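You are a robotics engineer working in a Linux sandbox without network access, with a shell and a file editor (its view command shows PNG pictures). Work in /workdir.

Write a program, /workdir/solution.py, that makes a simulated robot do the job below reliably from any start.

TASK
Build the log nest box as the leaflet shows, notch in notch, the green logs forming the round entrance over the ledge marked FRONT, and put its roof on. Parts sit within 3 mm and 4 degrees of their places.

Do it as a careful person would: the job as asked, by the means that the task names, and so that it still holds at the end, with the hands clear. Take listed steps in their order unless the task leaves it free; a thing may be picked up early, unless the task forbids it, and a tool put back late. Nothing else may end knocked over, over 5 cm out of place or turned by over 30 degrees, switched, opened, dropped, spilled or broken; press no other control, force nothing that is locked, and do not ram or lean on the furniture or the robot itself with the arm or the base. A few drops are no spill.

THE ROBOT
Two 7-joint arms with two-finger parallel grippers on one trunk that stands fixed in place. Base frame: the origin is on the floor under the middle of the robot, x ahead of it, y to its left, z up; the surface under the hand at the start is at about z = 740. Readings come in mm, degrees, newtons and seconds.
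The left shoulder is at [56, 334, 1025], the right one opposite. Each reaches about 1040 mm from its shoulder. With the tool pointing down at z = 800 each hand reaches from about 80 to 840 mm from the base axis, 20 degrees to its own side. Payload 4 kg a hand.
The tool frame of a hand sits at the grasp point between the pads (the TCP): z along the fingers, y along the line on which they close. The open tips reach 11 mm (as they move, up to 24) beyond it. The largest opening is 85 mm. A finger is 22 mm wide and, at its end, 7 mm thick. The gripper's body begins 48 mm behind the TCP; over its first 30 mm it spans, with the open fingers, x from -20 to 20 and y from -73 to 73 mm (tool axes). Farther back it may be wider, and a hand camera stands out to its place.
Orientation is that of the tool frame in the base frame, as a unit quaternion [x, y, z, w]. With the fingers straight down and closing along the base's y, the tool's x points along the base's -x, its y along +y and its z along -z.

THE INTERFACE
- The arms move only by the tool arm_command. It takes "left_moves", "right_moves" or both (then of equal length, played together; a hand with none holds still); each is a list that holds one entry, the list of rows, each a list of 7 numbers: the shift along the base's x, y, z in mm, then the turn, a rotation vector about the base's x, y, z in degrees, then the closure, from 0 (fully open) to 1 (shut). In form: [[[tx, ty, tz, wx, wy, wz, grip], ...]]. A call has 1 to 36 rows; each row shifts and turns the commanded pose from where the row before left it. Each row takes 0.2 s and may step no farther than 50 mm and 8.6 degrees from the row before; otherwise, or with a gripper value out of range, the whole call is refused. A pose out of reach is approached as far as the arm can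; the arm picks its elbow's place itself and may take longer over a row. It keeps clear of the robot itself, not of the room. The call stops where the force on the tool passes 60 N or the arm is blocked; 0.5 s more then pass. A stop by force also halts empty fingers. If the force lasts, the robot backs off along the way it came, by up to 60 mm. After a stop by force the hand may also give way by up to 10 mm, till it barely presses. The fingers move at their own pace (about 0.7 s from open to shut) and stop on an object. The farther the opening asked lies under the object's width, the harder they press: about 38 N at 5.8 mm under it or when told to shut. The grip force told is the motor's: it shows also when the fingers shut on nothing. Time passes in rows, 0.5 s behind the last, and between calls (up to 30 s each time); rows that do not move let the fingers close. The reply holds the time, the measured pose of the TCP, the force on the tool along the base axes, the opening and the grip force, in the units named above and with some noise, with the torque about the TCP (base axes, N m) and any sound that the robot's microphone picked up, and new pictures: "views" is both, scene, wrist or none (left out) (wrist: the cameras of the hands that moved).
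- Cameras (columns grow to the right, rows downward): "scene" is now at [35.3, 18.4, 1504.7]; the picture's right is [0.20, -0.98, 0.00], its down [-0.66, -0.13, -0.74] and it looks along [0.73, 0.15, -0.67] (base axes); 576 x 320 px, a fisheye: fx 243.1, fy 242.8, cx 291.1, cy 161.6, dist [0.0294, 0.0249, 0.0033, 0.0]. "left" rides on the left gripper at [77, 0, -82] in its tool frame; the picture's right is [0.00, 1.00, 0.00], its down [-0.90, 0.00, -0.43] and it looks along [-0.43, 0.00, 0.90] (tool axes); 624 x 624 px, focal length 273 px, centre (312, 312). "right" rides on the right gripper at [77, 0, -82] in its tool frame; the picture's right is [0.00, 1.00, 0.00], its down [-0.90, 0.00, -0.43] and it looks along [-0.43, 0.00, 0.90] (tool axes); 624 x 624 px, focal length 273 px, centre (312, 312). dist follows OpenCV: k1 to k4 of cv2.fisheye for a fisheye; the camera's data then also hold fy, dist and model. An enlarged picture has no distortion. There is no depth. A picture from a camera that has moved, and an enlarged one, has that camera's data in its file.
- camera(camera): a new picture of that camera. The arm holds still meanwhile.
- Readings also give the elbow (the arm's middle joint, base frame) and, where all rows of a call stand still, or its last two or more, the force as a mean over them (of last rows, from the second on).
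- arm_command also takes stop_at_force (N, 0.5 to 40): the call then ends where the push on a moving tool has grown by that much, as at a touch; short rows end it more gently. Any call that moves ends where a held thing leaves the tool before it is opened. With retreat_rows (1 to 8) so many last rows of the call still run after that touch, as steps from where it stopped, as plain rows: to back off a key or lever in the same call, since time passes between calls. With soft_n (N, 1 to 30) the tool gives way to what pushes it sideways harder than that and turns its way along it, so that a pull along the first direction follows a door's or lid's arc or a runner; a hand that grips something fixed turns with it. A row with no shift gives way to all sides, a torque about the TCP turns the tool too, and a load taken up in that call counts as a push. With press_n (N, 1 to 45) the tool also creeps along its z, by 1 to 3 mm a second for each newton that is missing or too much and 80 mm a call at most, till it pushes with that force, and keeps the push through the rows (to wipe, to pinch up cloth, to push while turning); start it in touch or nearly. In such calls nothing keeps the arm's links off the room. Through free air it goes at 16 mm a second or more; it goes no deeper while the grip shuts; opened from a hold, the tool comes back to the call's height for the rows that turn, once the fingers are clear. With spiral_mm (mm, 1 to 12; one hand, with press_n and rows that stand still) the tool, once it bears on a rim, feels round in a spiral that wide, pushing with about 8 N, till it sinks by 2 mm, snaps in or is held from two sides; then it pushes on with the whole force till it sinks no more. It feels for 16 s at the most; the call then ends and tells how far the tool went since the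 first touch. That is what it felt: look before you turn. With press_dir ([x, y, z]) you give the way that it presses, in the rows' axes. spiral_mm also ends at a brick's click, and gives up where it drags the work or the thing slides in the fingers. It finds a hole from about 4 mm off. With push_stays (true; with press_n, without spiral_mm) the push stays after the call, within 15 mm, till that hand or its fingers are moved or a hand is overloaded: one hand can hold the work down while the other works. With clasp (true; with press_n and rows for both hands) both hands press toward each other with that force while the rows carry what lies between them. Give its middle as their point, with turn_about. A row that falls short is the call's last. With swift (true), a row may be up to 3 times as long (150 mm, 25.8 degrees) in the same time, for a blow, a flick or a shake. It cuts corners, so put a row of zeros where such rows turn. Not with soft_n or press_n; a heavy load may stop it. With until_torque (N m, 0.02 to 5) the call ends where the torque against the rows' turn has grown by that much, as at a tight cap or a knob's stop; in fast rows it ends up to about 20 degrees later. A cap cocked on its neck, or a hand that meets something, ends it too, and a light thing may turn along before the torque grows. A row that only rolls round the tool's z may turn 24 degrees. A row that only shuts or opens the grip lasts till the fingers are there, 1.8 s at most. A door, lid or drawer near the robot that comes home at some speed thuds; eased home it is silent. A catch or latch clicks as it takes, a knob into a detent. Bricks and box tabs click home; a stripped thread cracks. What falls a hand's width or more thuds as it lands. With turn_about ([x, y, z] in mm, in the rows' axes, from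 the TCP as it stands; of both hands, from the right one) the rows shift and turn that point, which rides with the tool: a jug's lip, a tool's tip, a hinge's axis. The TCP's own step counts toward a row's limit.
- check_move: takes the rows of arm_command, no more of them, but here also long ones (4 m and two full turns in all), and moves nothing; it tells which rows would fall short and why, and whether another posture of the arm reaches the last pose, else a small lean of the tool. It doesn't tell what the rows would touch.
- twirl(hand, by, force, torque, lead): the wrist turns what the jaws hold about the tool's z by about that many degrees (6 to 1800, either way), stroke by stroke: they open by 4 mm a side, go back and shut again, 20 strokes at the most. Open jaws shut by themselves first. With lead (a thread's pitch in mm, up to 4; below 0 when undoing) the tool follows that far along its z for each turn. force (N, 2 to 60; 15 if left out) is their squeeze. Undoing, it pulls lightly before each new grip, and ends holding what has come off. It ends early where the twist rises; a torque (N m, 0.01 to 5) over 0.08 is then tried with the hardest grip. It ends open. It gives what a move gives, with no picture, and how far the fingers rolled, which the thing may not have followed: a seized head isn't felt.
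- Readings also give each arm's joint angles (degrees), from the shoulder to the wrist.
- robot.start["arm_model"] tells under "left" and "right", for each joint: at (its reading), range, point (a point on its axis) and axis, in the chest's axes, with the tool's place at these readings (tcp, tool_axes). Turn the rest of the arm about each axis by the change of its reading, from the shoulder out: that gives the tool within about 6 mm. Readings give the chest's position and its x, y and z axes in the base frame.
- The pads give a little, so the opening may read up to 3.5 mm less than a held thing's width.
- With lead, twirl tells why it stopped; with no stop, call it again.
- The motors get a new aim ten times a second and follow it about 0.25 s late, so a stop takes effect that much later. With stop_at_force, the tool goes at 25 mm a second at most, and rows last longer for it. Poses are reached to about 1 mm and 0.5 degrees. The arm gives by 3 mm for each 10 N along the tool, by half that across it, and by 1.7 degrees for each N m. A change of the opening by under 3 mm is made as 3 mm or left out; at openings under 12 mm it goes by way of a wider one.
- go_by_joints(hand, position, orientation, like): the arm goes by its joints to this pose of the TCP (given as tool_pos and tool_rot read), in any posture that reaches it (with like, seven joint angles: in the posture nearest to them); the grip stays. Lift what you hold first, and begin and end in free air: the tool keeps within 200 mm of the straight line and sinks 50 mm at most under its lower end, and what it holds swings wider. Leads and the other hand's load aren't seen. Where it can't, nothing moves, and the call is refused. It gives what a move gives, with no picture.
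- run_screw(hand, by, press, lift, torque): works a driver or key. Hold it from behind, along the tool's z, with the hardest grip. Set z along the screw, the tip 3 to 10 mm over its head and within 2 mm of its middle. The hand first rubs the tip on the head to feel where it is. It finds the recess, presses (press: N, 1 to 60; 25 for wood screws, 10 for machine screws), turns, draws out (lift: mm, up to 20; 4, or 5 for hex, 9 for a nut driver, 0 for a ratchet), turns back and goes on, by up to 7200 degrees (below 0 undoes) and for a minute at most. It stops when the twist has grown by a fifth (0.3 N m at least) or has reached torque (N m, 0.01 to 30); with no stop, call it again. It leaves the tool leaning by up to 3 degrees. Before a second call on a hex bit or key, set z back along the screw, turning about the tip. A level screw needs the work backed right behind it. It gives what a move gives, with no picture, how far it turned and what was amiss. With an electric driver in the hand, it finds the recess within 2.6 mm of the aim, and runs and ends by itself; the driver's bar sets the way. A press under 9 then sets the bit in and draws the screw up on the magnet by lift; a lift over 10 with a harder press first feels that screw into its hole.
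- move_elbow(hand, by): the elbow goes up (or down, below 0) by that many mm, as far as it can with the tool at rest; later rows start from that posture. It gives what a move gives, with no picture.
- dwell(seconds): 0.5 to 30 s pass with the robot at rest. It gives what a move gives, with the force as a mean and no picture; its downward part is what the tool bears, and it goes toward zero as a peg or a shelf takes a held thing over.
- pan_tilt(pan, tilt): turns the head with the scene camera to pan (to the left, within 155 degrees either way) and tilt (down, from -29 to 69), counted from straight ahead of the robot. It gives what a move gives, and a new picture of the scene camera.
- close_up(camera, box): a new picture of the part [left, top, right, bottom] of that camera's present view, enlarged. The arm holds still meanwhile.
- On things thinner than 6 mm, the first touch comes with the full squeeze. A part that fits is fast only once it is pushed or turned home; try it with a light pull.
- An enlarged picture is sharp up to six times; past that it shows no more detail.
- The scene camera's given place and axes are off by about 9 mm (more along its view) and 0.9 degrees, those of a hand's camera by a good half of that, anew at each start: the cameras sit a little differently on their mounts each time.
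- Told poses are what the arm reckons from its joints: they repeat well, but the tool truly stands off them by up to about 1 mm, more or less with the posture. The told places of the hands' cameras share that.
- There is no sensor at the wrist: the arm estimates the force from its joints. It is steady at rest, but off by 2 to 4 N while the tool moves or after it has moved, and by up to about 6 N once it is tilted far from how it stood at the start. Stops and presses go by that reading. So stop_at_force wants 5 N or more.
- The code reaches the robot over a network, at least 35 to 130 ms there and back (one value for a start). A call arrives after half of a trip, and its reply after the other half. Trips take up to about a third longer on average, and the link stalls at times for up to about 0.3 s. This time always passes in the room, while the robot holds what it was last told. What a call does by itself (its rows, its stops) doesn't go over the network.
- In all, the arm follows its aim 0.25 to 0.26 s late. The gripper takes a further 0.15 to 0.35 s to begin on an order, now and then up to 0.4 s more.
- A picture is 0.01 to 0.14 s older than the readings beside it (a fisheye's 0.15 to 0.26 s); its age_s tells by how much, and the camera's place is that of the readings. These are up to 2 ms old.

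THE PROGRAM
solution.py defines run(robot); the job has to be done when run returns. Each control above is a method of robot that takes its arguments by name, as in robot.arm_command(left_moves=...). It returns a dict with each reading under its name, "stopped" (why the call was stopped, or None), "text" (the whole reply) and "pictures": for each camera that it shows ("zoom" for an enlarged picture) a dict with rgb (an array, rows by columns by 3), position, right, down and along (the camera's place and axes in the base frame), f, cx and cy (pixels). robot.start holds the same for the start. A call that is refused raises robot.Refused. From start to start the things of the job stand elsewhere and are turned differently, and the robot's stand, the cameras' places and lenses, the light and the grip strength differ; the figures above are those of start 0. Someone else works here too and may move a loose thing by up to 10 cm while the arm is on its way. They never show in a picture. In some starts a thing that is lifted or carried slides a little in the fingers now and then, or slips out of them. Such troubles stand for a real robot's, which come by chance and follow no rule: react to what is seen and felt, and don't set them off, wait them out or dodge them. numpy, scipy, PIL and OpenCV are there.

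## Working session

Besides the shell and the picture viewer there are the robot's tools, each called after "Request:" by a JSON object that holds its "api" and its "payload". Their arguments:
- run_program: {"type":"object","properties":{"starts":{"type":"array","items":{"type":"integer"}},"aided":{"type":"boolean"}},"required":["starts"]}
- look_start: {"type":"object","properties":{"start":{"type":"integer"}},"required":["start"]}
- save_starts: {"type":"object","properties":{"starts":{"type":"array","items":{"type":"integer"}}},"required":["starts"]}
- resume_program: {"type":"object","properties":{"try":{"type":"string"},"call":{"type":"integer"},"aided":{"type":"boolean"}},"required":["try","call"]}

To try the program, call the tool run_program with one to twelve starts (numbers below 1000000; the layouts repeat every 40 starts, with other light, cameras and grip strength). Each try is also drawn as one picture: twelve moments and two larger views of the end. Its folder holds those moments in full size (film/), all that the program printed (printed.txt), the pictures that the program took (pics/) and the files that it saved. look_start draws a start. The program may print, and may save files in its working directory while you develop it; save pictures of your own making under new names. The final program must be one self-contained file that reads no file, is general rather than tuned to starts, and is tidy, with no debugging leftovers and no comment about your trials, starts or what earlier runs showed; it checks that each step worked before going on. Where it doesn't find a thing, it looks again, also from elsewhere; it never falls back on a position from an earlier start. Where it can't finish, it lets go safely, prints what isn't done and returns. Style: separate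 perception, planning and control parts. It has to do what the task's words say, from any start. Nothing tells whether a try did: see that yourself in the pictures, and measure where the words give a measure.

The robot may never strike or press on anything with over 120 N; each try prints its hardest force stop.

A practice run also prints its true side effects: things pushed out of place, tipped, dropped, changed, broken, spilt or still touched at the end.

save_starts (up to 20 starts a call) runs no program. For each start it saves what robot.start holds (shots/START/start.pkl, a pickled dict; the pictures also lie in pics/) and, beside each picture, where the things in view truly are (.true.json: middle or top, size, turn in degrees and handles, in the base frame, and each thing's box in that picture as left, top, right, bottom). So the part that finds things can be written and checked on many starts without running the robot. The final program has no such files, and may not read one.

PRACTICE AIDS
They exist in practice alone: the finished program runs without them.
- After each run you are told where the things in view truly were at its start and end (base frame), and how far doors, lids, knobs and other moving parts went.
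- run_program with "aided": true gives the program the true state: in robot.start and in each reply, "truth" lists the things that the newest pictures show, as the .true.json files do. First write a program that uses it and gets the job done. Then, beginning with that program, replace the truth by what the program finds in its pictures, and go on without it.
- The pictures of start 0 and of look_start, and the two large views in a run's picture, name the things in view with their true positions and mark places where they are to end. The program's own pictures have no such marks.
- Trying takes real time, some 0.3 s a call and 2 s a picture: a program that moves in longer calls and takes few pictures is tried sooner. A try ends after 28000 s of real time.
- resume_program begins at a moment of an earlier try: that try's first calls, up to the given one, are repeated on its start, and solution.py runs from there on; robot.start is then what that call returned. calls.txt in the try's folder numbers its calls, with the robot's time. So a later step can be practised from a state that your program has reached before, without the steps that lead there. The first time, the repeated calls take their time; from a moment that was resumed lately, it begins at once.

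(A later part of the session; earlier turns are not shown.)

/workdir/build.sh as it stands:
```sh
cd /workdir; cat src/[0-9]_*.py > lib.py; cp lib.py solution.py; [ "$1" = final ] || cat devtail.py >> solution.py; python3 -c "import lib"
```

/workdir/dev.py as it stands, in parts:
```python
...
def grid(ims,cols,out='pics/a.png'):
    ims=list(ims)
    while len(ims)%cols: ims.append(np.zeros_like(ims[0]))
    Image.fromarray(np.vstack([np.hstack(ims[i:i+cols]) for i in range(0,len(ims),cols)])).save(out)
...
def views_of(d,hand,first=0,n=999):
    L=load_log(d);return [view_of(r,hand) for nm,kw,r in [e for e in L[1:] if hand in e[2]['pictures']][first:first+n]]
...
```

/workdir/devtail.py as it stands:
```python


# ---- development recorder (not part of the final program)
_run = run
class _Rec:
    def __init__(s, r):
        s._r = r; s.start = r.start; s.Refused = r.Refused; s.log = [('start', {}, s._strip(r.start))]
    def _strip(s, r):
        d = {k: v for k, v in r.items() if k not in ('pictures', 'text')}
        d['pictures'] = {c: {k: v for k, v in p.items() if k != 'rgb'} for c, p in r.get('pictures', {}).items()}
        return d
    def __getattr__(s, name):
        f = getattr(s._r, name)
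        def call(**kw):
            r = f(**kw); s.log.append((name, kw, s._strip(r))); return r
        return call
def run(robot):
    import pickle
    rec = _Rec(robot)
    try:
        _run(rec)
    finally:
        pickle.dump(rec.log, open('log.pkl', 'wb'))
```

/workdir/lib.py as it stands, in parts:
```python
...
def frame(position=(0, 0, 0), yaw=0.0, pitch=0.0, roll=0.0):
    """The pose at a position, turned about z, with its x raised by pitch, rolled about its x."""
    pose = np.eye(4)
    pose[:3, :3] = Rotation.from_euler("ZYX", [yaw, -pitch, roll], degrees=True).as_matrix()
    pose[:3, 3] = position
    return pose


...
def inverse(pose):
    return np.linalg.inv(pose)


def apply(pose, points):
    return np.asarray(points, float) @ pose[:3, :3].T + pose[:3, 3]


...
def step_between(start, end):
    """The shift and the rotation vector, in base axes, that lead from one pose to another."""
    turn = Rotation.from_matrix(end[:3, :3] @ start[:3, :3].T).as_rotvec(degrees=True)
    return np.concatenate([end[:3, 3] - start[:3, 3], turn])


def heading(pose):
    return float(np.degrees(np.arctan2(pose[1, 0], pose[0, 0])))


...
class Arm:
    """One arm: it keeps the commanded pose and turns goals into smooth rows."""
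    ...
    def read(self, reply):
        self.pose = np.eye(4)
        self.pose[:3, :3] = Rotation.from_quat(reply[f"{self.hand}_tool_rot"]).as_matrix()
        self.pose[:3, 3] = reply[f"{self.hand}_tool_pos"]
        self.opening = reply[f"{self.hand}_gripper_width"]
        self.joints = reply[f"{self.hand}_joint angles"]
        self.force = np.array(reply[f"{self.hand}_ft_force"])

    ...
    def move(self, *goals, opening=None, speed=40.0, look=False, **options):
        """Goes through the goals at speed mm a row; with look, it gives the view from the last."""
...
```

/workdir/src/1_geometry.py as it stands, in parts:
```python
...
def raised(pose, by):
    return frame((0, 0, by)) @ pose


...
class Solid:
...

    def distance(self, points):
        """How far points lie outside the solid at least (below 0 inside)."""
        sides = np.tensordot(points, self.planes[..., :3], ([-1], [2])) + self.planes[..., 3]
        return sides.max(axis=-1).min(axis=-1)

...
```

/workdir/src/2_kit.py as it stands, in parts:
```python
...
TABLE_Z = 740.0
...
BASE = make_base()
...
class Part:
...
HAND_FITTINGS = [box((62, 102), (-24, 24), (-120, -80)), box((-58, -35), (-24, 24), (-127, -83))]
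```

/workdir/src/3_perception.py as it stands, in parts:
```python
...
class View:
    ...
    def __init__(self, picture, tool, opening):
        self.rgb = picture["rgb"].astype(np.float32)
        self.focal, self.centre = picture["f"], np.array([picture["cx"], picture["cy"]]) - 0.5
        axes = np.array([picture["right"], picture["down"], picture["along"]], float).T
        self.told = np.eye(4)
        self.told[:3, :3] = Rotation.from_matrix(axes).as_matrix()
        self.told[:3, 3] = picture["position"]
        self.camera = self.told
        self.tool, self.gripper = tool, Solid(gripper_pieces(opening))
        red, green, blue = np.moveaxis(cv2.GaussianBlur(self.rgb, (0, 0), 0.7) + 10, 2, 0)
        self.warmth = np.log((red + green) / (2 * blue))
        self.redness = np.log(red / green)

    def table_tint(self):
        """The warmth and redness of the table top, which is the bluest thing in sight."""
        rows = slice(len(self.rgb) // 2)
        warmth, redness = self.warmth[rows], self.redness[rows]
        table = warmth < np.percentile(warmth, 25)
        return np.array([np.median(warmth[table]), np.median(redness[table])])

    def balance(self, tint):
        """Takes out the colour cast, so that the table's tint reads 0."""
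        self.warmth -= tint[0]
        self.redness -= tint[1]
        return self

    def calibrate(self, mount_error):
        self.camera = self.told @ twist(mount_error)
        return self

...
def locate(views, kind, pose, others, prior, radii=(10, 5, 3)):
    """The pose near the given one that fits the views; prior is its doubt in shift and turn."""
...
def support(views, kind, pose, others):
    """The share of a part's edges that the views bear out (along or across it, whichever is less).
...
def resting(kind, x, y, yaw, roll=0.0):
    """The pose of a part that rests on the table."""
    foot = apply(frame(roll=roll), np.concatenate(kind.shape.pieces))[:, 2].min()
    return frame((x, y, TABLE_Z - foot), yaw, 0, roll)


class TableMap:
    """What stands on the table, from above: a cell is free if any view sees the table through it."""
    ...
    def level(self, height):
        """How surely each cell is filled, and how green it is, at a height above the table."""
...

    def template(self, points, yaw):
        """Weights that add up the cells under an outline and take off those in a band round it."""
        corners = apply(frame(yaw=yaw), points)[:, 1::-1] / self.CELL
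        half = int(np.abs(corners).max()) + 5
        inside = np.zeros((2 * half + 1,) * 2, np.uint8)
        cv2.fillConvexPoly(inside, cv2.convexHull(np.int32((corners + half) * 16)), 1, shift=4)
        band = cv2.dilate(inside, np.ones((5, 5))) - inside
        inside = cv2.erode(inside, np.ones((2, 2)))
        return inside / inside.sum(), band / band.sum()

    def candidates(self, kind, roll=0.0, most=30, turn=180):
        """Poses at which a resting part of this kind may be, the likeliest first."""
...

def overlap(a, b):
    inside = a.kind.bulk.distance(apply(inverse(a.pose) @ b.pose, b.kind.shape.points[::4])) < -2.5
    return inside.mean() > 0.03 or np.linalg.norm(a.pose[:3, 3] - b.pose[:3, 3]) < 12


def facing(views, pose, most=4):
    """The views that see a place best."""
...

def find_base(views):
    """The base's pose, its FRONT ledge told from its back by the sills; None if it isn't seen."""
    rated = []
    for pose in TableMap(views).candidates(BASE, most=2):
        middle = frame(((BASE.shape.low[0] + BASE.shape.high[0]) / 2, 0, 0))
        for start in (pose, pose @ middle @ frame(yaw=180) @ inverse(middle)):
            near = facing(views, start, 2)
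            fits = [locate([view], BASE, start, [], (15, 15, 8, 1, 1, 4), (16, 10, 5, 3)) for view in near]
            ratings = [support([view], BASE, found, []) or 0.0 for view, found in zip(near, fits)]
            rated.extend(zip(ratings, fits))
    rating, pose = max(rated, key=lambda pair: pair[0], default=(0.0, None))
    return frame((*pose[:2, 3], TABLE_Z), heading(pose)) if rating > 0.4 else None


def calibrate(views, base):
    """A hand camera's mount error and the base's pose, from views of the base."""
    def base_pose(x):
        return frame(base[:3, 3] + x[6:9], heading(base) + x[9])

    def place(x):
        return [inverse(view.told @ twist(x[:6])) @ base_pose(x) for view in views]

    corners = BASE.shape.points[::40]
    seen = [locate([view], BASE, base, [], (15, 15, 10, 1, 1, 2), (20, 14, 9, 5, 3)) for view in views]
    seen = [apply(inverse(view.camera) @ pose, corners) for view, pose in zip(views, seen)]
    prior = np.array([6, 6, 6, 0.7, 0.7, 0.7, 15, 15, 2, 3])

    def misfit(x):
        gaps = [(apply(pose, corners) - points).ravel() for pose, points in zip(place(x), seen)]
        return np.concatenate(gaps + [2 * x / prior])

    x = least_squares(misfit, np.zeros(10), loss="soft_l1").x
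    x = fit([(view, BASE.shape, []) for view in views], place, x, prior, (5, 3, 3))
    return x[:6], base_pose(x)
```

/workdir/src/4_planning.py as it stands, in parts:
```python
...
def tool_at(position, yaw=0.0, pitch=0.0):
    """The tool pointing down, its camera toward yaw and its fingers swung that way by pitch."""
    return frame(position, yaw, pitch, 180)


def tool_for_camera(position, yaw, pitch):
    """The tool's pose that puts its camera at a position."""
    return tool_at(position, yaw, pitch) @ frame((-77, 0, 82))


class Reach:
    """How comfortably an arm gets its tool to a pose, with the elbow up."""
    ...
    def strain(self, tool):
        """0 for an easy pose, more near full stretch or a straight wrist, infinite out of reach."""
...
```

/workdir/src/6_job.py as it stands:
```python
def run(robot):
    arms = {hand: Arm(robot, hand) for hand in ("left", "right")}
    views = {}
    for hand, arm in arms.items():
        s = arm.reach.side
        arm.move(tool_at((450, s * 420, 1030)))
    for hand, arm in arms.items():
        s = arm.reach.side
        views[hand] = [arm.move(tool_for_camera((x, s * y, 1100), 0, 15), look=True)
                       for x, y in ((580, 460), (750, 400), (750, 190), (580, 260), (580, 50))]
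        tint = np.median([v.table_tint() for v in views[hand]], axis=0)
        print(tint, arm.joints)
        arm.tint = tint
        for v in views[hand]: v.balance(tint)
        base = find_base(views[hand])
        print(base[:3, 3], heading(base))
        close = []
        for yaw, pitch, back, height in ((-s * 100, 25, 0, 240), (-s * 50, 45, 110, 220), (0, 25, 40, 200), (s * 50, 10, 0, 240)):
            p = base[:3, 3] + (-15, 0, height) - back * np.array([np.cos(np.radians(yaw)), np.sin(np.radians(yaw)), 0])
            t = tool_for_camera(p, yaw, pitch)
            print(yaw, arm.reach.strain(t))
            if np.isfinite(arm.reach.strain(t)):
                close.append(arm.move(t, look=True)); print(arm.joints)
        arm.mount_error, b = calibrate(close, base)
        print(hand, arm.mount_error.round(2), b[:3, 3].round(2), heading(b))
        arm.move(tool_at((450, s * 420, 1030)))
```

View /workdir/start0/pics/000_scene.png

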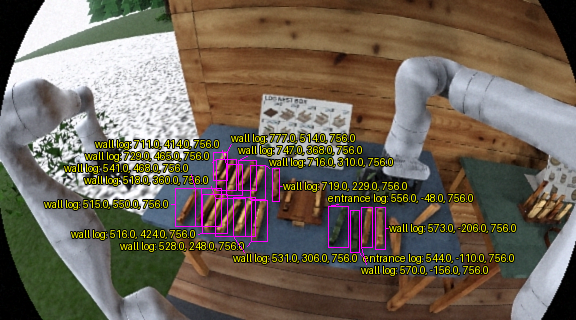

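```bash
cd /workdir; python3 - <<'E'
import re
s=open('src/3_perception.py').read()
a=s.index('def find_base');b=s.index('def calibrate(views, base)')
s=s[:a]+'''def find_base(views):
    """The base's pose, its FRONT ledge told from its other sides by the sills; None if it isn't seen."""
    middle = frame(((BASE.shape.low[0] + BASE.shape.high[0]) / 2, 0, 0))
    rated = []
    for pose, turn in itertools.product(TableMap(views).candidates(BASE, most=2), (0, 90, 180, 270)):
        start = pose @ middle @ frame(yaw=turn) @ inverse(middle)
        for view in facing(views, start, 2):
            found = locate([view], BASE, start, [], (15, 15, 8, 1, 1, 4), (16, 10, 5, 3))
            rated.append((support([view], BASE, found, []) or 0.0, found))
    print([(round(r,2),p[:3,3].round(),round(heading(p))) for r,p in rated])
    rating, pose = max(rated, key=lambda pair: pair[0], default=(0.0, None))
    return frame((*pose[:2, 3], TABLE_Z), heading(pose)) if rating > 0.4 else None


'''+s[b:]
open('src/3_perception.py','w').write(s)
E
sh build.sh; cat > t2.py <<'E'
from dev import *; import lib as S, time
for st in (0,5,7,15):
  for hand in ('left','right'):
    V=views_of(f'runs/006_start{st}',hand,0,5)
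    if not V: continue
    tint=np.median([v.table_tint() for v in V],axis=0)
    for v in V: v.balance(tint)
    t=time.time();b=S.find_base(V);print(st,hand,None if b is None else (b[:3,3],S.heading(b)),time.time()-t)
E
python3 t2.py | sed 's/np.float32//g;s/np.float64//g;s/array//g'
```

```text
[((0.82), ([663., 102., 745.]), 0), ((0.82), ([664., 103., 745.]), 0), ((0.36), ([635., 106., 727.]), 89), ((0.4), ([662., 104., 736.]), 90), ((0.54), ([636., 102., 746.]), 180), ((0.5), ([637., 103., 745.]), 180), ((0.35), ([633.,  97., 704.]), -90), ((0.34), ([664., 106., 785.]), -91), ((0.32), ([626.,  86., 725.]), -95), ((0.36), ([616.,  77., 714.]), -88), ((0.34), ([638.,  87., 764.]), 1), ((0.82), ([664., 103., 745.]), 0), ((0.38), ([618., 104., 734.]), 90), ((0.37), ([621., 104., 733.]), 90), ((0.54), ([636., 102., 746.]), 180), ((0.51), ([637., 103., 745.]), 180)]
0 left (([663.72, 102.63, 740.  ]), -0.3185471697727985) 1.1614112854003906
[((0.82), ([665., 105., 733.]), 0), ((0.78), ([666., 104., 734.]), 0), ((0.29), ([640., 126., 751.]), 90), ((0.36), ([665.,  75., 782.]), 90), ((0.53), ([637., 104., 736.]), -180), ((0.46), ([639., 108., 730.]), 180), ((0.37), ([640.,  89., 763.]), -88), ((0.43), ([666.,  39., 791.]), -90), ((0.41), ([619.,  87., 721.]), -90), ((0.34), ([649.,  62., 764.]), -90), ((0.82), ([665., 105., 733.]), 0), ((0.78), ([666., 104., 734.]), 0), ((0.38), ([617., 119., 707.]), 89), ((0.37), ([625., 120., 727.]), 92), ((0.53), ([637., 104., 735.]), -180), ((0.46), ([639., 108., 730.]), 180)]
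0 right (([664.53, 104.57, 740.  ]), -0.058135077463894756) 1.1242845058441162
[((0.25), ([665., -78., 735.]), -88), ((0.29), ([651., -93., 704.]), -85), ((0.34), ([693., -49., 746.]), 0), ((0.32), ([679., -65., 724.]), 0), ((0.39), ([684., -50., 730.]), 90), ((0.3), ([663., -34., 748.]), 97), ((0.23), ([666., -49., 746.]), -179), ((0.29), ([649., -54., 740.]), -179), ((0.25), ([729., -69., 742.]), -90), ((0.39), ([730., -77., 737.]), -90), ((0.31), ([745., -49., 747.]), 1), ((0.18), ([738., -52., 742.]), -4), ((0.23), ([738., -49., 731.]), 90), ((0.45), ([731., -51., 730.]), 91), ((0.53), ([711., -50., 744.]), -179), ((0.68), ([712., -50., 745.]), -180)]
5 left (([712.15, -49.82, 740.  ]), -179.632113141499) 1.1091275215148926
[((0.42), ([697., -61., 701.]), -91), ((0.34), ([670., -51., 703.]), -98), ((0.31), ([687., -52., 777.]), 0), ((0.36), ([706., -47., 747.]), 0), ((0.42), ([694., -43., 734.]), 90), ((0.27), ([674., -28., 711.]), 84), ((0.22), ([676., -45., 746.]), -180), ((0.26), ([665., -46., 744.]), -180), ((0.39), ([746., -41., 705.]), -91), ((0.29), ([741., -67., 729.]), -90), ((0.2), ([734., -53., 760.]), -1), ((0.43), ([739., -44., 745.]), 0), ((0.32), ([729., -44., 743.]), 90), ((0.39), ([748., -12., 695.]), 90), ((0.51), ([694., -44., 746.]), -180), ((0.3), ([711., -51., 760.]), -179)]
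5 right (([693.79, -44.47, 740.  ]), -179.94752276005337) 1.1436400413513184
[((0.23), ([ 666., -119.,  737.]), -80), ((0.27), ([ 668., -139.,  718.]), -85), ((0.29), ([ 702., -102.,  747.]), 0), ((0.25), ([705., -98., 750.]), 1), ((0.22), ([ 672., -105.,  725.]), 94), ((0.34), ([ 672., -115.,  719.]), 89), ((0.23), ([ 675., -102.,  748.]), -180), ((0.22), ([681., -99., 749.]), -177), ((0.23), ([ 745., -122.,  733.]), -86), ((0.27), ([ 737., -108.,  749.]), -89), ((0.34), ([ 753., -101.,  750.]), 1), ((0.26), ([ 747., -104.,  743.]), -6), ((0.26), ([734., -87., 746.]), 95), ((0.36), ([737., -77., 745.]), 91), ((0.5), ([ 720., -103.,  745.]), -179), ((0.64), ([ 721., -102.,  745.]), -180)]
7 left (([ 720.96, -102.45,  740.  ]), -179.85942784713293) 1.1150131225585938
[((0.81), ([663.,  94., 745.]), 0), ((0.76), ([664.,  95., 748.]), 0), ((0.32), ([635.,  96., 732.]), 90), ((0.33), ([663.,  97., 739.]), 90), ((0.54), ([636.,  94., 747.]), -180), ((0.53), ([638.,  95., 747.]), 179), ((0.32), ([636.,  92., 736.]), -90), ((0.32), ([664., 100., 788.]), -91), ((0.3), ([ 560., -278.,  686.]), 9), ((0.26), ([ 551., -278.,  711.]), 13), ((0.3), ([ 541., -252.,  731.]), 107), ((0.34), ([ 561., -245.,  738.]), 118), ((0.22), ([ 531., -274.,  694.]), -170), ((0.3), ([ 530., -293.,  688.]), -176), ((0.29), ([ 540., -273.,  719.]), -67)]
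15 left (([663.14,  93.75, 740.  ]), -0.0892312009112605) 1.0306334495544434
[((0.41), ([620., 109., 726.]), -90), ((0.28), ([617., 100., 738.]), -97), ((0.36), ([638., 104., 751.]), -1), ((0.4), ([650., 108., 747.]), -1), ((0.25), ([619., 136., 735.]), 88), ((0.3), ([604., 163., 699.]), 88), ((0.24), ([603., 105., 748.]), 179), ((0.28), ([612., 109., 745.]), 179), ((0.24), ([692., 109., 728.]), -90), ((0.36), ([671., 112., 730.]), -92), ((0.22), ([689., 109., 739.]), 2), ((0.21), ([686., 109., 744.]), -1), ((0.19), ([694., 137., 725.]), 91), ((0.4), ([669., 127., 751.]), 90), ((0.61), ([666., 107., 744.]), 179), ((0.59), ([669., 106., 747.]), 180)]
15 right (([666.47, 106.6 , 740.  ]), 179.3461188262804) 1.1445181369781494
```

```bash
cd /workdir; cat > t2.py <<'E'
from dev import *; import lib as S, time
ims=[]
for st,hand in ((5,'left'),(5,'right'),(7,'left'),(15,'right')):
    V=views_of(f'runs/006_start{st}',hand,0,5)
    tint=np.median([v.table_tint() for v in V],axis=0)
    for v in V: v.balance(tint)
    M=S.TableMap(V); f,g=M.level(12)
    im=np.dstack([f*(1-g),f,f*(1-g)])*255
    im=np.ascontiguousarray(im.astype(np.uint8))
    for p in M.candidates(S.BASE,most=3):
        print(st,hand,p[:2,3],S.heading(p))
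        c=S.apply(p,[(-111.7,-84.6,0),(84.6,-84.6,0),(84.6,84.6,0),(-111.7,84.6,0)])
        cv2.polylines(im,[np.int32(np.c_[(c[:,1]+720)/3,(c[:,0]-360)/3])],True,(255,0,0))
    ims.append(im[::-1,::-1])
grid(ims,2)
E
python3 t2.py
```

```text
5 left [666. -72.] -89.99999999999999
5 left [732. -72.] -89.99999999999999
5 left [714. -72.] -89.99999999999999
5 right [678. -66.] -89.99999999999999
5 right [729. -66.] -89.99999999999999
5 right [741. -39.] 86.0
7 left [ 675. -114.] -86.0
7 left [ 741. -111.] -89.99999999999999
7 left [744. -84.] 86.0
15 right [621. 102.] -89.99999999999999
15 right [687. 102.] -89.99999999999999
15 right [ 930. -624.] -2.0
```

View /workdir/pics/a.png

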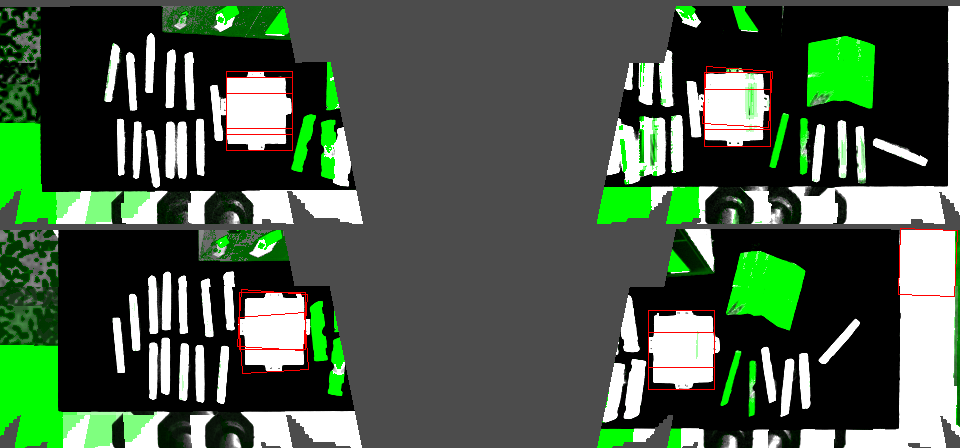

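```bash
cd /workdir; cat > t2.py <<'E'
from dev import *; import lib as S, time
V=views_of(f'runs/006_start5','left',0,5)
tint=np.median([v.table_tint() for v in V],axis=0)
for v in V: v.balance(tint)
M=S.TableMap(V); f,g=M.level(12)
pts=S.BASE.shape.points; pts=pts[pts[:,2]>=12]; print(pts.min(0),pts.max(0))
for yaw in (-90,-2,2):
    i,b=M.template(pts,yaw); print(i.shape,i.dtype,b.dtype,(i>0).sum(),(b>0).sum())
    A=cv2.filter2D(f*(1-g),-1,i);B=cv2.filter2D(f,-1,b);s=A-B
    s[:60]=0;s[170:]=0;s[:,:180]=0;s[:,260:]=0
    k=np.unravel_index(s.argmax(),s.shape);print(yaw,M.XS[k[0]],M.YS[k[1]],A[k],B[k])
E
python3 t2.py
```

```text
[-111.7   -84.6    12.68] [84.6 84.6 32.5]
(85, 85) float64 float64 3640 508
-90 666.0 -72.0 0.8752723005501339 0.29588747775460783
(87, 87) float64 float64 3691 524
-2 711.0 -51.0 0.9990641500238674 0.48257502174104433
(87, 87) float64 float64 3690 524
2 714.0 -51.0 0.9953681177724668 0.4713461046455471
```

```bash
cd /workdir; python3 - <<'E'
s=open('src/1_geometry.py').read()
s=s.replace('''    def distance(self, points):
''','''    def surfaces(self, spacing):
        """For each piece, points all over its surface."""
        def covering(a, b, c):
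            count = int(max(np.linalg.norm(side) for side in (a - b, b - c, c - a)) / spacing) + 1
            u, v = np.array(np.triu_indices(count + 1))[..., None] / count
            return a * u + b * (v - u) + c * (1 - v)

        def thinned(points):
            return points[np.unique(np.round(points * 1.5 / spacing), axis=0, return_index=True)[1]]

        return [np.concatenate([piece, thinned(np.concatenate([covering(*piece[face]) for face in hull.simplices]))])
                for piece, hull in zip(self.pieces, self.hulls)]

    def distance(self, points):
''',1)
open('src/1_geometry.py','w').write(s)
s=open('src/3_perception.py').read()
a=s.index('    def template');b=s.index('def overlap')
s=s[:a]+'''    def template(self, outlines, yaw):
        """Weights that add up the cells inside convex outlines, and those in a band round them."""
        outlines = [apply(frame(yaw=yaw), points)[:, 1::-1] / self.CELL for points in outlines]
        half = int(np.abs(np.concatenate(outlines)).max()) + 5
        inside = np.zeros((2 * half + 1,) * 2, np.uint8)
        for points in outlines:
            cv2.fillConvexPoly(inside, cv2.convexHull(np.int32((points + half) * 16)), 1, shift=4)
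        band = cv2.dilate(inside, np.ones((7, 7))) - cv2.dilate(inside, np.ones((3, 3)))
        inside = cv2.erode(inside, np.ones((3, 3)))
        return inside / inside.sum(), band / band.sum()

    def candidates(self, kind, roll=0.0, most=30, turn=180):
        """Poses at which a resting part of this kind may be, the likeliest first."""
        lying = raised(resting(kind, 0, 0, 0, roll), -TABLE_Z)
        pieces = [apply(lying, points) for points in kind.bulk.surfaces(4.0)]
        top = np.concatenate(pieces)[:, 2].max()
        heights = [10, int(0.7 * top)] if top > 50 else [10]
        yaws = np.arange(-88, turn - 88, 4.0)
        scores = np.zeros((len(yaws), len(self.XS), len(self.YS)), np.float32)
        for height in heights:
            filled, green = self.level(height)
            own = filled * (green if kind.green else 1 - green)
            outlines = [points[points[:, 2] >= height] for points in pieces if points[:, 2].max() >= height]
            for score, yaw in zip(scores, yaws):
                inside, band = self.template(outlines, yaw)
                score += (cv2.filter2D(own, -1, inside) - cv2.filter2D(filled, -1, band)) / len(heights)
        best, best_yaw = scores.max(axis=0), scores.argmax(axis=0)
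        peaks = np.argwhere((best == cv2.dilate(best, np.ones((11, 11)))) & (best > 0.35))
        peaks = sorted(peaks, key=lambda cell: -best[tuple(cell)])[:most]
        return [resting(kind, self.XS[i], self.YS[j], yaws[best_yaw[i, j]], roll) for i, j in peaks]


'''+s[b:]
s=s.replace("    print([(round(r,2),p[:3,3].round(),round(heading(p))) for r,p in rated])\n","    print(sorted([(round(float(r),2),round(heading(p))) for r,p in rated])[::-1][:6])\n")
open('src/3_perception.py','w').write(s)
E
sh build.sh; cat > t2.py <<'E'
from dev import *; import lib as S, time
for st in (0,5,7,15):
  for hand in ('left','right'):
    V=views_of(f'runs/006_start{st}',hand,0,5)
    if not V: continue
    tint=np.median([v.table_tint() for v in V],axis=0)
    for v in V: v.balance(tint)
    t=time.time();b=S.find_base(V);print(st,hand,None if b is None else (b[:3,3],S.heading(b)),time.time()-t)
E
python3 t2.py | sed 's/np.float32//g;s/np.float64//g;s/array//g'
```

```text
[(0.82, 0), (0.82, 0), (0.54, 180), (0.51, 180), (0.43, 129), (0.41, -56)]
0 left (([663.01, 102.16, 740.  ]), -0.22993647226733907) 1.2598111629486084
[(0.82, 0), (0.78, 0), (0.53, -180), (0.46, 180), (0.42, -90), (0.37, 90)]
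0 right (([664.53, 104.57, 740.  ]), -0.05593089116645639) 1.144716739654541
[(0.82, 1), (0.82, 0), (0.52, -179), (0.52, -180), (0.4, 91), (0.4, 90)]
5 left (([712.13, -49.79, 740.  ]), 0.40688076948979696) 1.3734996318817139
[(0.8, 0), (0.8, 0), (0.48, -180), (0.46, -180), (0.42, 90), (0.42, -92)]
5 right (([720.84, -44.45, 740.  ]), 0.07260398326927353) 1.3852355480194092
[(0.89, 0), (0.77, 0), (0.49, -180), (0.45, -180), (0.41, -90), (0.35, 90)]
7 left (([ 721.11, -102.72,  740.  ]), 0.23395091864800496) 1.3619225025177002
[(0.81, 0), (0.76, 0), (0.52, 179), (0.52, -180), (0.32, 90), (0.32, 90)]
15 left (([663.14,  93.75, 740.  ]), -0.08694259972721656) 1.176713228225708
[(0.79, 0), (0.79, -1), (0.79, -1), (0.61, 0), (0.54, 180), (0.54, 180)]
15 right (([669.08, 106.91, 740.  ]), -0.33487837582206187) 1.32425856590271
```

```bash
cd /workdir; python3 - <<'E'
s=open('src/3_perception.py').read()
s=s.replace("    print(sorted([(round(float(r),2),round(heading(p))) for r,p in rated])[::-1][:6])\n","")
s=s.replace("if rating > 0.4 else None","if rating > 0.62 else None")
open('src/3_perception.py','w').write(s)
s=open('src/4_planning.py').read()
s+='''def calibration_poses(reach, base, count=5):
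    """Tool poses that see the base from ways as unlike each other as the arm can take."""
    poses = []
    for yaw, pitch in itertools.product(range(-160, 161, 20), (0, 15, 30, 45)):
        pose = tool_for_camera(base[:3, 3], yaw, pitch)
        pose = frame(pose[:3, :3] @ (57, 0, -243)) @ pose
        if reach.strain(pose) < 2 and max(apply(pose, HAND_FITTINGS[0])[:, 0]) < base[0, 3] + 70:
            poses.append(pose)
    chosen = [min(poses, key=lambda pose: abs(heading(pose)))]
    while len(chosen) < count:
        chosen.append(max(poses, key=lambda pose: min(np.linalg.norm(step_between(pose, other)[3:])
                                                      for other in chosen)))
    return sorted(chosen, key=heading)


'''
open('src/4_planning.py','w').write(s)
open('src/6_job.py','w').write('''def run(robot):
    arms = {hand: Arm(robot, hand) for hand in ("left", "right")}
    views = {}
    for hand, arm in arms.items():
        s = arm.reach.side
        arm.move(tool_at((450, s * 420, 1030)))
    for hand, arm in arms.items():
        s = arm.reach.side
        views[hand] = [arm.move(tool_for_camera((x, s * y, 1100), 0, 15), look=True)
                       for x, y in ((580, 460), (750, 400), (750, 190), (580, 260), (580, 50))]
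        tint = np.median([v.table_tint() for v in views[hand]], axis=0)
        arm.tint = tint
        for v in views[hand]: v.balance(tint)
        base = find_base(views[hand])
        close = [arm.move(t, look=True) for t in calibration_poses(arm.reach, base)]
        arm.mount_error, b = calibrate(close + facing(views[hand], base, 2), base)
        print(hand, arm.mount_error.round(2), b[:3, 3].round(2), round(heading(b), 2))
        arm.move(tool_at((450, s * 420, 1030)))


''')
E
sh build.sh; cat > t3.py <<'E'
from dev import *; import lib as S
st=pickle.load(open('shots/0/start.pkl','rb'))
for b in ((620,100),(720,-100),(720,100),(660,0)):
  for hand in ('left','right'):
    R=S.Reach(st,hand)
    P=S.calibration_poses(R,S.frame((*b,740)))
    print(b,hand,[(round(S.heading(p)),round(np.degrees(np.arcsin(p[2,0]))),*map(int,p[:3,3])) for p in P])
E
python3 t3.py
```

```text
(620, 100) left [(-140, 0, 635, 112, 901), (-80, 45, 597, 226, 839), (0, 15, 559, 100, 890), (60, 45, 556, -10, 839), (100, 0, 623, 80, 901)]
(620, 100) right [(-40, 15, 573, 139, 890), (0, 30, 522, 100, 869), (60, 15, 589, 47, 890), (100, 15, 630, 39, 890), (100, 45, 642, -26, 839)]
(720, -100) left [(-80, 45, 697, 26, 839), (-60, 30, 671, -15, 869), (-40, 15, 673, -60, 890), (0, 30, 622, -99, 869), (20, 45, 599, -143, 839)]
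(720, -100) right [(-60, 15, 689, -47, 890), (-40, 45, 621, -17, 839), (0, 30, 622, -99, 869), (60, 0, 710, -117, 901), (100, 15, 730, -160, 890)]
(720, 100) left [(-100, 15, 730, 160, 890), (-80, 45, 697, 226, 839), (-60, 0, 710, 117, 901), (0, 30, 622, 100, 869), (60, 15, 689, 47, 890)]
(720, 100) right [(-20, 45, 599, 143, 839), (0, 30, 622, 100, 869), (40, 15, 673, 60, 890), (60, 30, 671, 15, 869), (80, 45, 697, -26, 839)]
(660, 0) left [(-100, 0, 663, 19, 901), (-60, 30, 611, 84, 869), (0, 30, 562, 0, 869), (40, 45, 561, -82, 839), (60, 0, 650, -17, 901)]
(660, 0) right [(-60, 0, 650, 17, 901), (-40, 45, 561, 82, 839), (0, 30, 562, 0, 869), (60, 30, 611, -84, 869), (100, 0, 663, -19, 901)]
```

```bash
cd /workdir; python3 - <<'E'
s=open('src/4_planning.py').read()
s=s.replace('''        pose = frame(pose[:3, :3] @ (57, 0, -243)) @ pose
''','''        sight = pose[:3, :3] @ (-0.23, 0, 0.97)
        pose = frame(sight * (TABLE_Z + 150 - pose[2, 3]) / sight[2]) @ pose
''')
open('src/4_planning.py','w').write(s)
E
sh build.sh; python3 t3.py | head -3
```

```text
(620, 100) left [(-140, 0, 636, 114, 890), (-80, 45, 592, 255, 890), (0, 15, 559, 100, 890), (60, 45, 540, -37, 890), (100, 0, 623, 78, 890)]
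(620, 100) right [(-40, 15, 573, 138, 890), (0, 30, 516, 100, 890), (60, 0, 609, 80, 890), (100, 15, 630, 40, 890), (100, 45, 647, -55, 890)]
(720, -100) left [(-80, 45, 692, 55, 890), (-60, 30, 668, -10, 890), (-40, 15, 673, -61, 890), (0, 30, 616, -99, 890), (20, 45, 571, -154, 890)]
```

Request:
{"api": "run_program", "payload": {"starts": [41,42,43,44,46,48]}}

```text
start 41: the program ran to its end; ended at 78 s after 24 calls; force stops 0; side effects: none; picture: runs/007_start41/film.png
truly, at the start (base frame, mm): wall log middle [529.0, 204.0, 756.0], turned 8.0 degrees; wall log middle [547.0, 260.0, 756.0], turned -1.0 degrees; wall log middle [531.0, 300.0, 756.0], turned -1.0 degrees; wall log middle [531.0, 349.0, 756.0], turned -171.0 degrees; wall log middle [543.0, 418.0, 756.0], turned 3.0 degrees; wall log middle [533.0, 490.0, 756.0], turned 14.0 degrees; wall log middle [717.0, 192.0, 756.0], turned -8.0 degrees; wall log middle [765.0, 268.0, 756.0], turned -1.0 degrees; entrance log middle [554.0, -70.0, 756.0], turned 7.0 degrees; wall log middle [725.0, 310.0, 756.0], turned 2.0 degrees; wall log middle [815.0, 373.0, 756.0], turned -1.0 degrees; wall log middle [729.0, 424.0, 756.0], turned -2.0 degrees; entrance log middle [535.0, -172.0, 756.0], turned -3.0 degrees; wall log middle [723.0, 504.0, 756.0], turned -22.0 degrees; wall log middle [527.0, -223.0, 756.0], turned -1.0 degrees; wall log middle [535.0, -261.0, 756.0], turned 0.0 degrees
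truly, at the end (base frame, mm): wall log middle [529.0, 204.0, 756.0], turned 8.0 degrees; wall log middle [547.0, 260.0, 756.0], turned -1.0 degrees; wall log middle [531.0, 300.0, 756.0], turned -1.0 degrees; wall log middle [531.0, 349.0, 756.0], turned -171.0 degrees; wall log middle [543.0, 418.0, 756.0], turned 3.0 degrees; wall log middle [533.0, 490.0, 756.0], turned 14.0 degrees; wall log middle [717.0, 192.0, 756.0], turned -8.0 degrees; wall log middle [765.0, 268.0, 756.0], turned -1.0 degrees; entrance log middle [554.0, -70.0, 756.0], turned 7.0 degrees; wall log middle [725.0, 310.0, 756.0], turned 2.0 degrees; wall log middle [815.0, 373.0, 756.0], turned -1.0 degrees; wall log middle [729.0, 424.0, 756.0], turned -2.0 degrees; entrance log middle [535.0, -172.0, 756.0], turned -3.0 degrees; wall log middle [723.0, 504.0, 756.0], turned -22.0 degrees; wall log middle [527.0, -223.0, 756.0], turned -1.0 degrees; wall log middle [535.0, -261.0, 756.0], turned 0.0 degrees
left [-0.22 -1.78  0.7  -0.38  0.28 -0.2 ] [665.16  51.2  739.98] 0.01
right [-1.74  4.59 -0.77  0.28 -0.28 -0.55] [665.    50.51 740.77] 0.33

start 42: the program ran to its end; ended at 69 s after 24 calls; force stops 0; side effects: none; picture: runs/007_start42/film.png
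truly, at the start (base frame, mm): wall log middle [563.0, 194.0, 756.0], turned 0.0 degrees; wall log middle [586.0, 257.0, 756.0], turned -2.0 degrees; wall log middle [593.0, 313.0, 756.0], turned -1.0 degrees; wall log middle [591.0, 373.0, 756.0], turned 0.0 degrees; wall log middle [573.0, 422.0, 756.0], turned -5.0 degrees; wall log middle [593.0, 517.0, 756.0], turned 5.0 degrees; wall log middle [857.0, 192.0, 756.0], turned 0.0 degrees; wall log middle [797.0, 249.0, 756.0], turned 1.0 degrees; entrance log middle [561.0, -68.0, 756.0], turned -5.0 degrees; wall log middle [780.0, 299.0, 756.0], turned -8.0 degrees; wall log middle [780.0, 361.0, 756.0], turned -1.0 degrees; wall log middle [826.0, 411.0, 756.0], turned -7.0 degrees; entrance log middle [564.0, -156.0, 756.0], turned 6.0 degrees; wall log middle [792.0, 490.0, 756.0], turned -10.0 degrees; wall log middle [580.0, -217.0, 756.0], turned -4.0 degrees; wall log middle [579.0, -277.0, 756.0], turned 4.0 degrees
truly, at the end (base frame, mm): wall log middle [563.0, 194.0, 756.0], turned 0.0 degrees; wall log middle [586.0, 257.0, 756.0], turned -2.0 degrees; wall log middle [593.0, 313.0, 756.0], turned -1.0 degrees; wall log middle [591.0, 373.0, 756.0], turned 0.0 degrees; wall log middle [573.0, 422.0, 756.0], turned -5.0 degrees; wall log middle [593.0, 517.0, 756.0], turned 5.0 degrees; wall log middle [857.0, 192.0, 756.0], turned 0.0 degrees; wall log middle [797.0, 249.0, 756.0], turned 1.0 degrees; entrance log middle [561.0, -68.0, 756.0], turned -5.0 degrees; wall log middle [780.0, 299.0, 756.0], turned -8.0 degrees; wall log middle [780.0, 361.0, 756.0], turned -1.0 degrees; wall log middle [826.0, 411.0, 756.0], turned -7.0 degrees; entrance log middle [564.0, -156.0, 756.0],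 turned 6.0 degrees; wall log middle [792.0, 490.0, 756.0], turned -10.0 degrees; wall log middle [580.0, -217.0, 756.0], turned -4.0 degrees; wall log middle [579.0, -277.0, 756.0], turned 4.0 degrees
left [-0.68 -0.86 -0.53 -0.48  0.33  0.31] [715.32  50.85 739.64] -0.04
right [ 4.97 -2.51 -4.69 -0.06 -0.26 -0.38] [715.22  50.1  740.11] -0.0

start 43: the program ran to its end; ended at 70 s after 24 calls; force stops 0; side effects: none; picture: runs/007_start43/film.png
truly, at the start (base frame, mm): wall log middle [589.0, 153.0, 756.0], turned 1.0 degrees; wall log middle [584.0, 202.0, 756.0], turned -2.0 degrees; wall log middle [579.0, 270.0, 756.0], turned 1.0 degrees; wall log middle [585.0, 311.0, 756.0], turned 0.0 degrees; wall log middle [582.0, 366.0, 756.0], turned 1.0 degrees; wall log middle [560.0, 425.0, 756.0], turned -7.0 degrees; wall log middle [770.0, 143.0, 756.0], turned -15.0 degrees; wall log middle [780.0, 207.0, 756.0], turned -1.0 degrees; entrance log middle [641.0, -151.0, 756.0], turned -2.0 degrees; wall log middle [786.0, 257.0, 756.0], turned -3.0 degrees; wall log middle [782.0, 309.0, 756.0], turned 1.0 degrees; wall log middle [772.0, 363.0, 756.0], turned 3.0 degrees; entrance log middle [590.0, -211.0, 756.0], turned -12.0 degrees; wall log middle [819.0, 438.0, 756.0], turned -9.0 degrees; wall log middle [575.0, -266.0, 756.0], turned 0.0 degrees; wall log middle [586.0, -318.0, 756.0], turned 11.0 degrees
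truly, at the end (base frame, mm): wall log middle [589.0, 153.0, 756.0], turned 1.0 degrees; wall log middle [584.0, 202.0, 756.0], turned -2.0 degrees; wall log middle [579.0, 270.0, 756.0], turned 1.0 degrees; wall log middle [585.0, 311.0, 756.0], turned 0.0 degrees; wall log middle [582.0, 366.0, 756.0], turned 1.0 degrees; wall log middle [560.0, 425.0, 756.0], turned -7.0 degrees; wall log middle [770.0, 143.0, 756.0], turned -15.0 degrees; wall log middle [780.0, 207.0, 756.0], turned -1.0 degrees; entrance log middle [641.0, -151.0, 756.0], turned -2.0 degrees; wall log middle [786.0, 257.0, 756.0], turned -3.0 degrees; wall log middle [782.0, 309.0, 756.0], turned 1.0 degrees; wall log middle [772.0, 363.0, 756.0], turned 3.0 degrees; entrance log middle [590.0, -211.0, 756.0], turned -12.0 degrees; wall log middle [819.0, 438.0, 756.0], turned -9.0 degrees; wall log middle [575.0, -266.0, 756.0], turned 0.0 degrees; wall log middle [586.0, -318.0, 756.0], turned 11.0 degrees
left [-4.14 -2.24 -8.34  0.55  0.18  0.57] [7.1627e+02 1.9000e-01 7.3955e+02] 0.08
right [-0.5  -6.6  -2.52 -0.49  0.05  0.08] [7.1617e+02 3.2000e-01 7.3911e+02] 0.08

start 44: the program ran to its end; ended at 78 s after 24 calls; force stops 0; side effects: none; picture: runs/007_start44/film.png
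truly, at the start (base frame, mm): wall log middle [547.0, 260.0, 756.0], turned -6.0 degrees; wall log middle [523.0, 317.0, 756.0], turned -2.0 degrees; wall log middle [517.0, 362.0, 756.0], turned 4.0 degrees; wall log middle [543.0, 421.0, 756.0], turned -1.0 degrees; wall log middle [533.0, 466.0, 756.0], turned -2.0 degrees; wall log middle [544.0, 550.0, 756.0], turned -9.0 degrees; wall log middle [734.0, 250.0, 756.0], turned 10.0 degrees; wall log middle [734.0, 312.0, 756.0], turned 0.0 degrees; entrance log middle [534.0, -54.0, 756.0], turned -6.0 degrees; wall log middle [714.0, 365.0, 756.0], turned -2.0 degrees; wall log middle [744.0, 417.0, 756.0], turned 5.0 degrees; wall log middle [726.0, 466.0, 756.0], turned -2.0 degrees; entrance log middle [535.0, -107.0, 756.0], turned -1.0 degrees; wall log middle [860.0, 516.0, 756.0], turned -2.0 degrees; wall log middle [512.0, -168.0, 756.0], turned 2.0 degrees; wall log middle [520.0, -229.0, 756.0], turned 4.0 degrees
truly, at the end (base frame, mm): wall log middle [547.0, 260.0, 756.0], turned -6.0 degrees; wall log middle [523.0, 317.0, 756.0], turned -2.0 degrees; wall log middle [517.0, 362.0, 756.0], turned 4.0 degrees; wall log middle [543.0, 421.0, 756.0], turned -1.0 degrees; wall log middle [533.0, 466.0, 756.0], turned -2.0 degrees; wall log middle [544.0, 550.0, 756.0], turned -9.0 degrees; wall log middle [734.0, 250.0, 756.0], turned 10.0 degrees; wall log middle [734.0, 312.0, 756.0], turned 0.0 degrees; entrance log middle [534.0, -54.0, 756.0], turned -6.0 degrees; wall log middle [714.0, 365.0, 756.0], turned -2.0 degrees; wall log middle [744.0, 417.0, 756.0], turned 5.0 degrees; wall log middle [726.0, 466.0, 756.0], turned -2.0 degrees; entrance log middle [535.0, -107.0, 756.0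], turned -1.0 degrees; wall log middle [860.0, 516.0, 756.0], turned -2.0 degrees; wall log middle [512.0, -168.0, 756.0], turned 2.0 degrees; wall log middle [520.0, -229.0, 756.0], turned 4.0 degrees
left [-2.77  1.25  5.22 -0.36 -0.12 -0.01] [665.23 100.09 739.01] -0.06
right [ 1.77 -1.54 -1.6  -0.04 -0.    0.17] [665.29  99.9  740.1 ] -0.1

start 46: the program ran to its end; ended at 76 s after 24 calls; force stops 0; side effects: none; picture: runs/007_start46/film.png
truly, at the start (base frame, mm): wall log middle [540.0, 131.0, 756.0], turned 4.0 degrees; wall log middle [516.0, 212.0, 756.0], turned 4.0 degrees; wall log middle [535.0, 259.0, 756.0], turned -1.0 degrees; wall log middle [522.0, 303.0, 756.0], turned 5.0 degrees; wall log middle [512.0, 367.0, 756.0], turned -5.0 degrees; wall log middle [547.0, 466.0, 756.0], turned -1.0 degrees; wall log middle [750.0, 120.0, 756.0], turned 2.0 degrees; wall log middle [704.0, 194.0, 756.0], turned 4.0 degrees; entrance log middle [554.0, -116.0, 756.0], turned -1.0 degrees; wall log middle [733.0, 257.0, 756.0], turned 9.0 degrees; wall log middle [713.0, 318.0, 756.0], turned -1.0 degrees; wall log middle [746.0, 370.0, 756.0], turned 1.0 degrees; entrance log middle [524.0, -204.0, 756.0], turned 1.0 degrees; wall log middle [831.0, 435.0, 756.0], turned 10.0 degrees; wall log middle [514.0, -258.0, 756.0], turned -2.0 degrees; wall log middle [535.0, -311.0, 756.0], turned 0.0 degrees
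truly, at the end (base frame, mm): wall log middle [540.0, 131.0, 756.0], turned 4.0 degrees; wall log middle [516.0, 212.0, 756.0], turned 4.0 degrees; wall log middle [535.0, 259.0, 756.0], turned -1.0 degrees; wall log middle [522.0, 303.0, 756.0], turned 5.0 degrees; wall log middle [512.0, 367.0, 756.0], turned -5.0 degrees; wall log middle [547.0, 466.0, 756.0], turned -1.0 degrees; wall log middle [750.0, 120.0, 756.0], turned 2.0 degrees; wall log middle [704.0, 194.0, 756.0], turned 4.0 degrees; entrance log middle [554.0, -116.0, 756.0], turned -1.0 degrees; wall log middle [733.0, 257.0, 756.0], turned 9.0 degrees; wall log middle [713.0, 318.0, 756.0], turned -1.0 degrees; wall log middle [746.0, 370.0, 756.0], turned 1.0 degrees; entrance log middle [524.0, -204.0, 756.0], turned 1.0 degrees; wall log middle [831.0, 435.0, 756.0], turned 10.0 degrees; wall log middle [514.0, -258.0, 756.0], turned -2.0 degrees; wall log middle [535.0, -311.0, 756.0], turned 0.0 degrees
left [-6.34 -2.33  2.14 -0.   -0.22  0.39] [ 6.6413e+02 -2.1000e-01  7.3966e+02] -0.36
right [ 0.11 -1.71  4.16  0.3  -0.31  0.74] [6.6548e+02 2.0000e-01 7.4105e+02] 0.03

start 48: the program ran to its end; ended at 79 s after 24 calls; force stops 0; side effects: none; picture: runs/007_start48/film.png
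truly, at the start (base frame, mm): wall log middle [542.0, 125.0, 756.0], turned 5.0 degrees; wall log middle [539.0, 194.0, 756.0], turned -16.0 degrees; wall log middle [524.0, 267.0, 756.0], turned 0.0 degrees; wall log middle [517.0, 320.0, 756.0], turned -4.0 degrees; wall log middle [518.0, 378.0, 756.0], turned -1.0 degrees; wall log middle [545.0, 443.0, 756.0], turned 16.0 degrees; wall log middle [724.0, 124.0, 756.0], turned 5.0 degrees; wall log middle [721.0, 195.0, 756.0], turned -11.0 degrees; entrance log middle [520.0, -139.0, 756.0], turned 6.0 degrees; wall log middle [714.0, 268.0, 756.0], turned 1.0 degrees; wall log middle [724.0, 314.0, 756.0], turned -4.0 degrees; wall log middle [713.0, 358.0, 756.0], turned -2.0 degrees; entrance log middle [525.0, -213.0, 756.0], turned 10.0 degrees; wall log middle [748.0, 420.0, 756.0], turned -3.0 degrees; wall log middle [508.0, -270.0, 756.0], turned -1.0 degrees; wall log middle [535.0, -311.0, 756.0], turned 0.0 degrees
truly, at the end (base frame, mm): wall log middle [542.0, 125.0, 756.0], turned 5.0 degrees; wall log middle [539.0, 194.0, 756.0], turned -16.0 degrees; wall log middle [524.0, 267.0, 756.0], turned 0.0 degrees; wall log middle [517.0, 320.0, 756.0], turned -4.0 degrees; wall log middle [518.0, 378.0, 756.0], turned -1.0 degrees; wall log middle [545.0, 443.0, 756.0], turned 16.0 degrees; wall log middle [724.0, 124.0, 756.0], turned 5.0 degrees; wall log middle [721.0, 195.0, 756.0], turned -11.0 degrees; entrance log middle [520.0, -139.0, 756.0], turned 6.0 degrees; wall log middle [714.0, 268.0, 756.0], turned 1.0 degrees; wall log middle [724.0, 314.0, 756.0], turned -4.0 degrees; wall log middle [713.0, 358.0, 756.0], turned -2.0 degrees; entrance log middle [525.0, -213.0, 756.0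], turned 10.0 degrees; wall log middle [748.0, 420.0, 756.0], turned -3.0 degrees; wall log middle [508.0, -270.0, 756.0], turned -1.0 degrees; wall log middle [535.0, -311.0, 756.0], turned 0.0 degrees
left [-2.51 -1.97 -1.29  0.26  0.15  0.49] [ 6.6504e+02 -2.7000e-01  7.3861e+02] -0.04
right [ 4.02  2.55  1.64 -0.35  0.19  0.23] [666.08   1.08 739.87] 0.14
```

```bash
cd /workdir
cat > t4.py <<'E'
from dev import *; import lib as S, time
out={}
for st in (41,42,43,44,46,48):
  o={}
  for hand in ('left','right'):
    V=views_of(f'runs/007_start{st}',hand,0,10)
    tint=np.median([v.table_tint() for v in V[:5]],axis=0)
    for v in V: v.balance(tint)
    b=S.find_base(V[:5]);t=time.time();m,b=S.calibrate(V[5:]+S.facing(V[:5],b,2),b)
    o[hand]=(tint,m,b)
  out[st]=o;print(st,time.time()-t)
pickle.dump(out,open('cal007.pkl','wb'))
E
python3 t4.py; cat >> dev.py <<'E'

def survey007(st):
    import lib as S
    o=pickle.load(open('cal007.pkl','rb'))[st];out={}
    for hand in o:
        V=views_of(f'runs/007_start{st}',hand,0,10)
        out[hand]=[v.balance(o[hand][0]).calibrate(o[hand][1]) for v in V]
    return out,S.Part(S.BASE,o['left'][2])
def truth(st):
    T={}
    for f in glob.glob(f'shots/{st%40}/pics/*.true.json'):
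        for t in json.load(open(f))['things']: T[(t['name'],*t['centre'])]=t
    return list(T.values())
E
cat > t5.py <<'E'
from dev import *; import lib as S, time
ims=[]
for st in (41,42,43,44,46,48):
    V,base=survey007(st);V=V['left']+V['right']
    M=S.TableMap(V); f,g=M.level(10)
    im=np.ascontiguousarray((np.dstack([f*(1-g),f,f*(1-g)])*255).astype(np.uint8))
    ims.append(im[::-1,::-1])
grid(ims,2)
E
python3 t5.py
```

```text
41 0.63358473777771
42 0.6167712211608887
43 0.5742857456207275
44 0.5598552227020264
46 0.6542792320251465
48 0.6523404121398926
```

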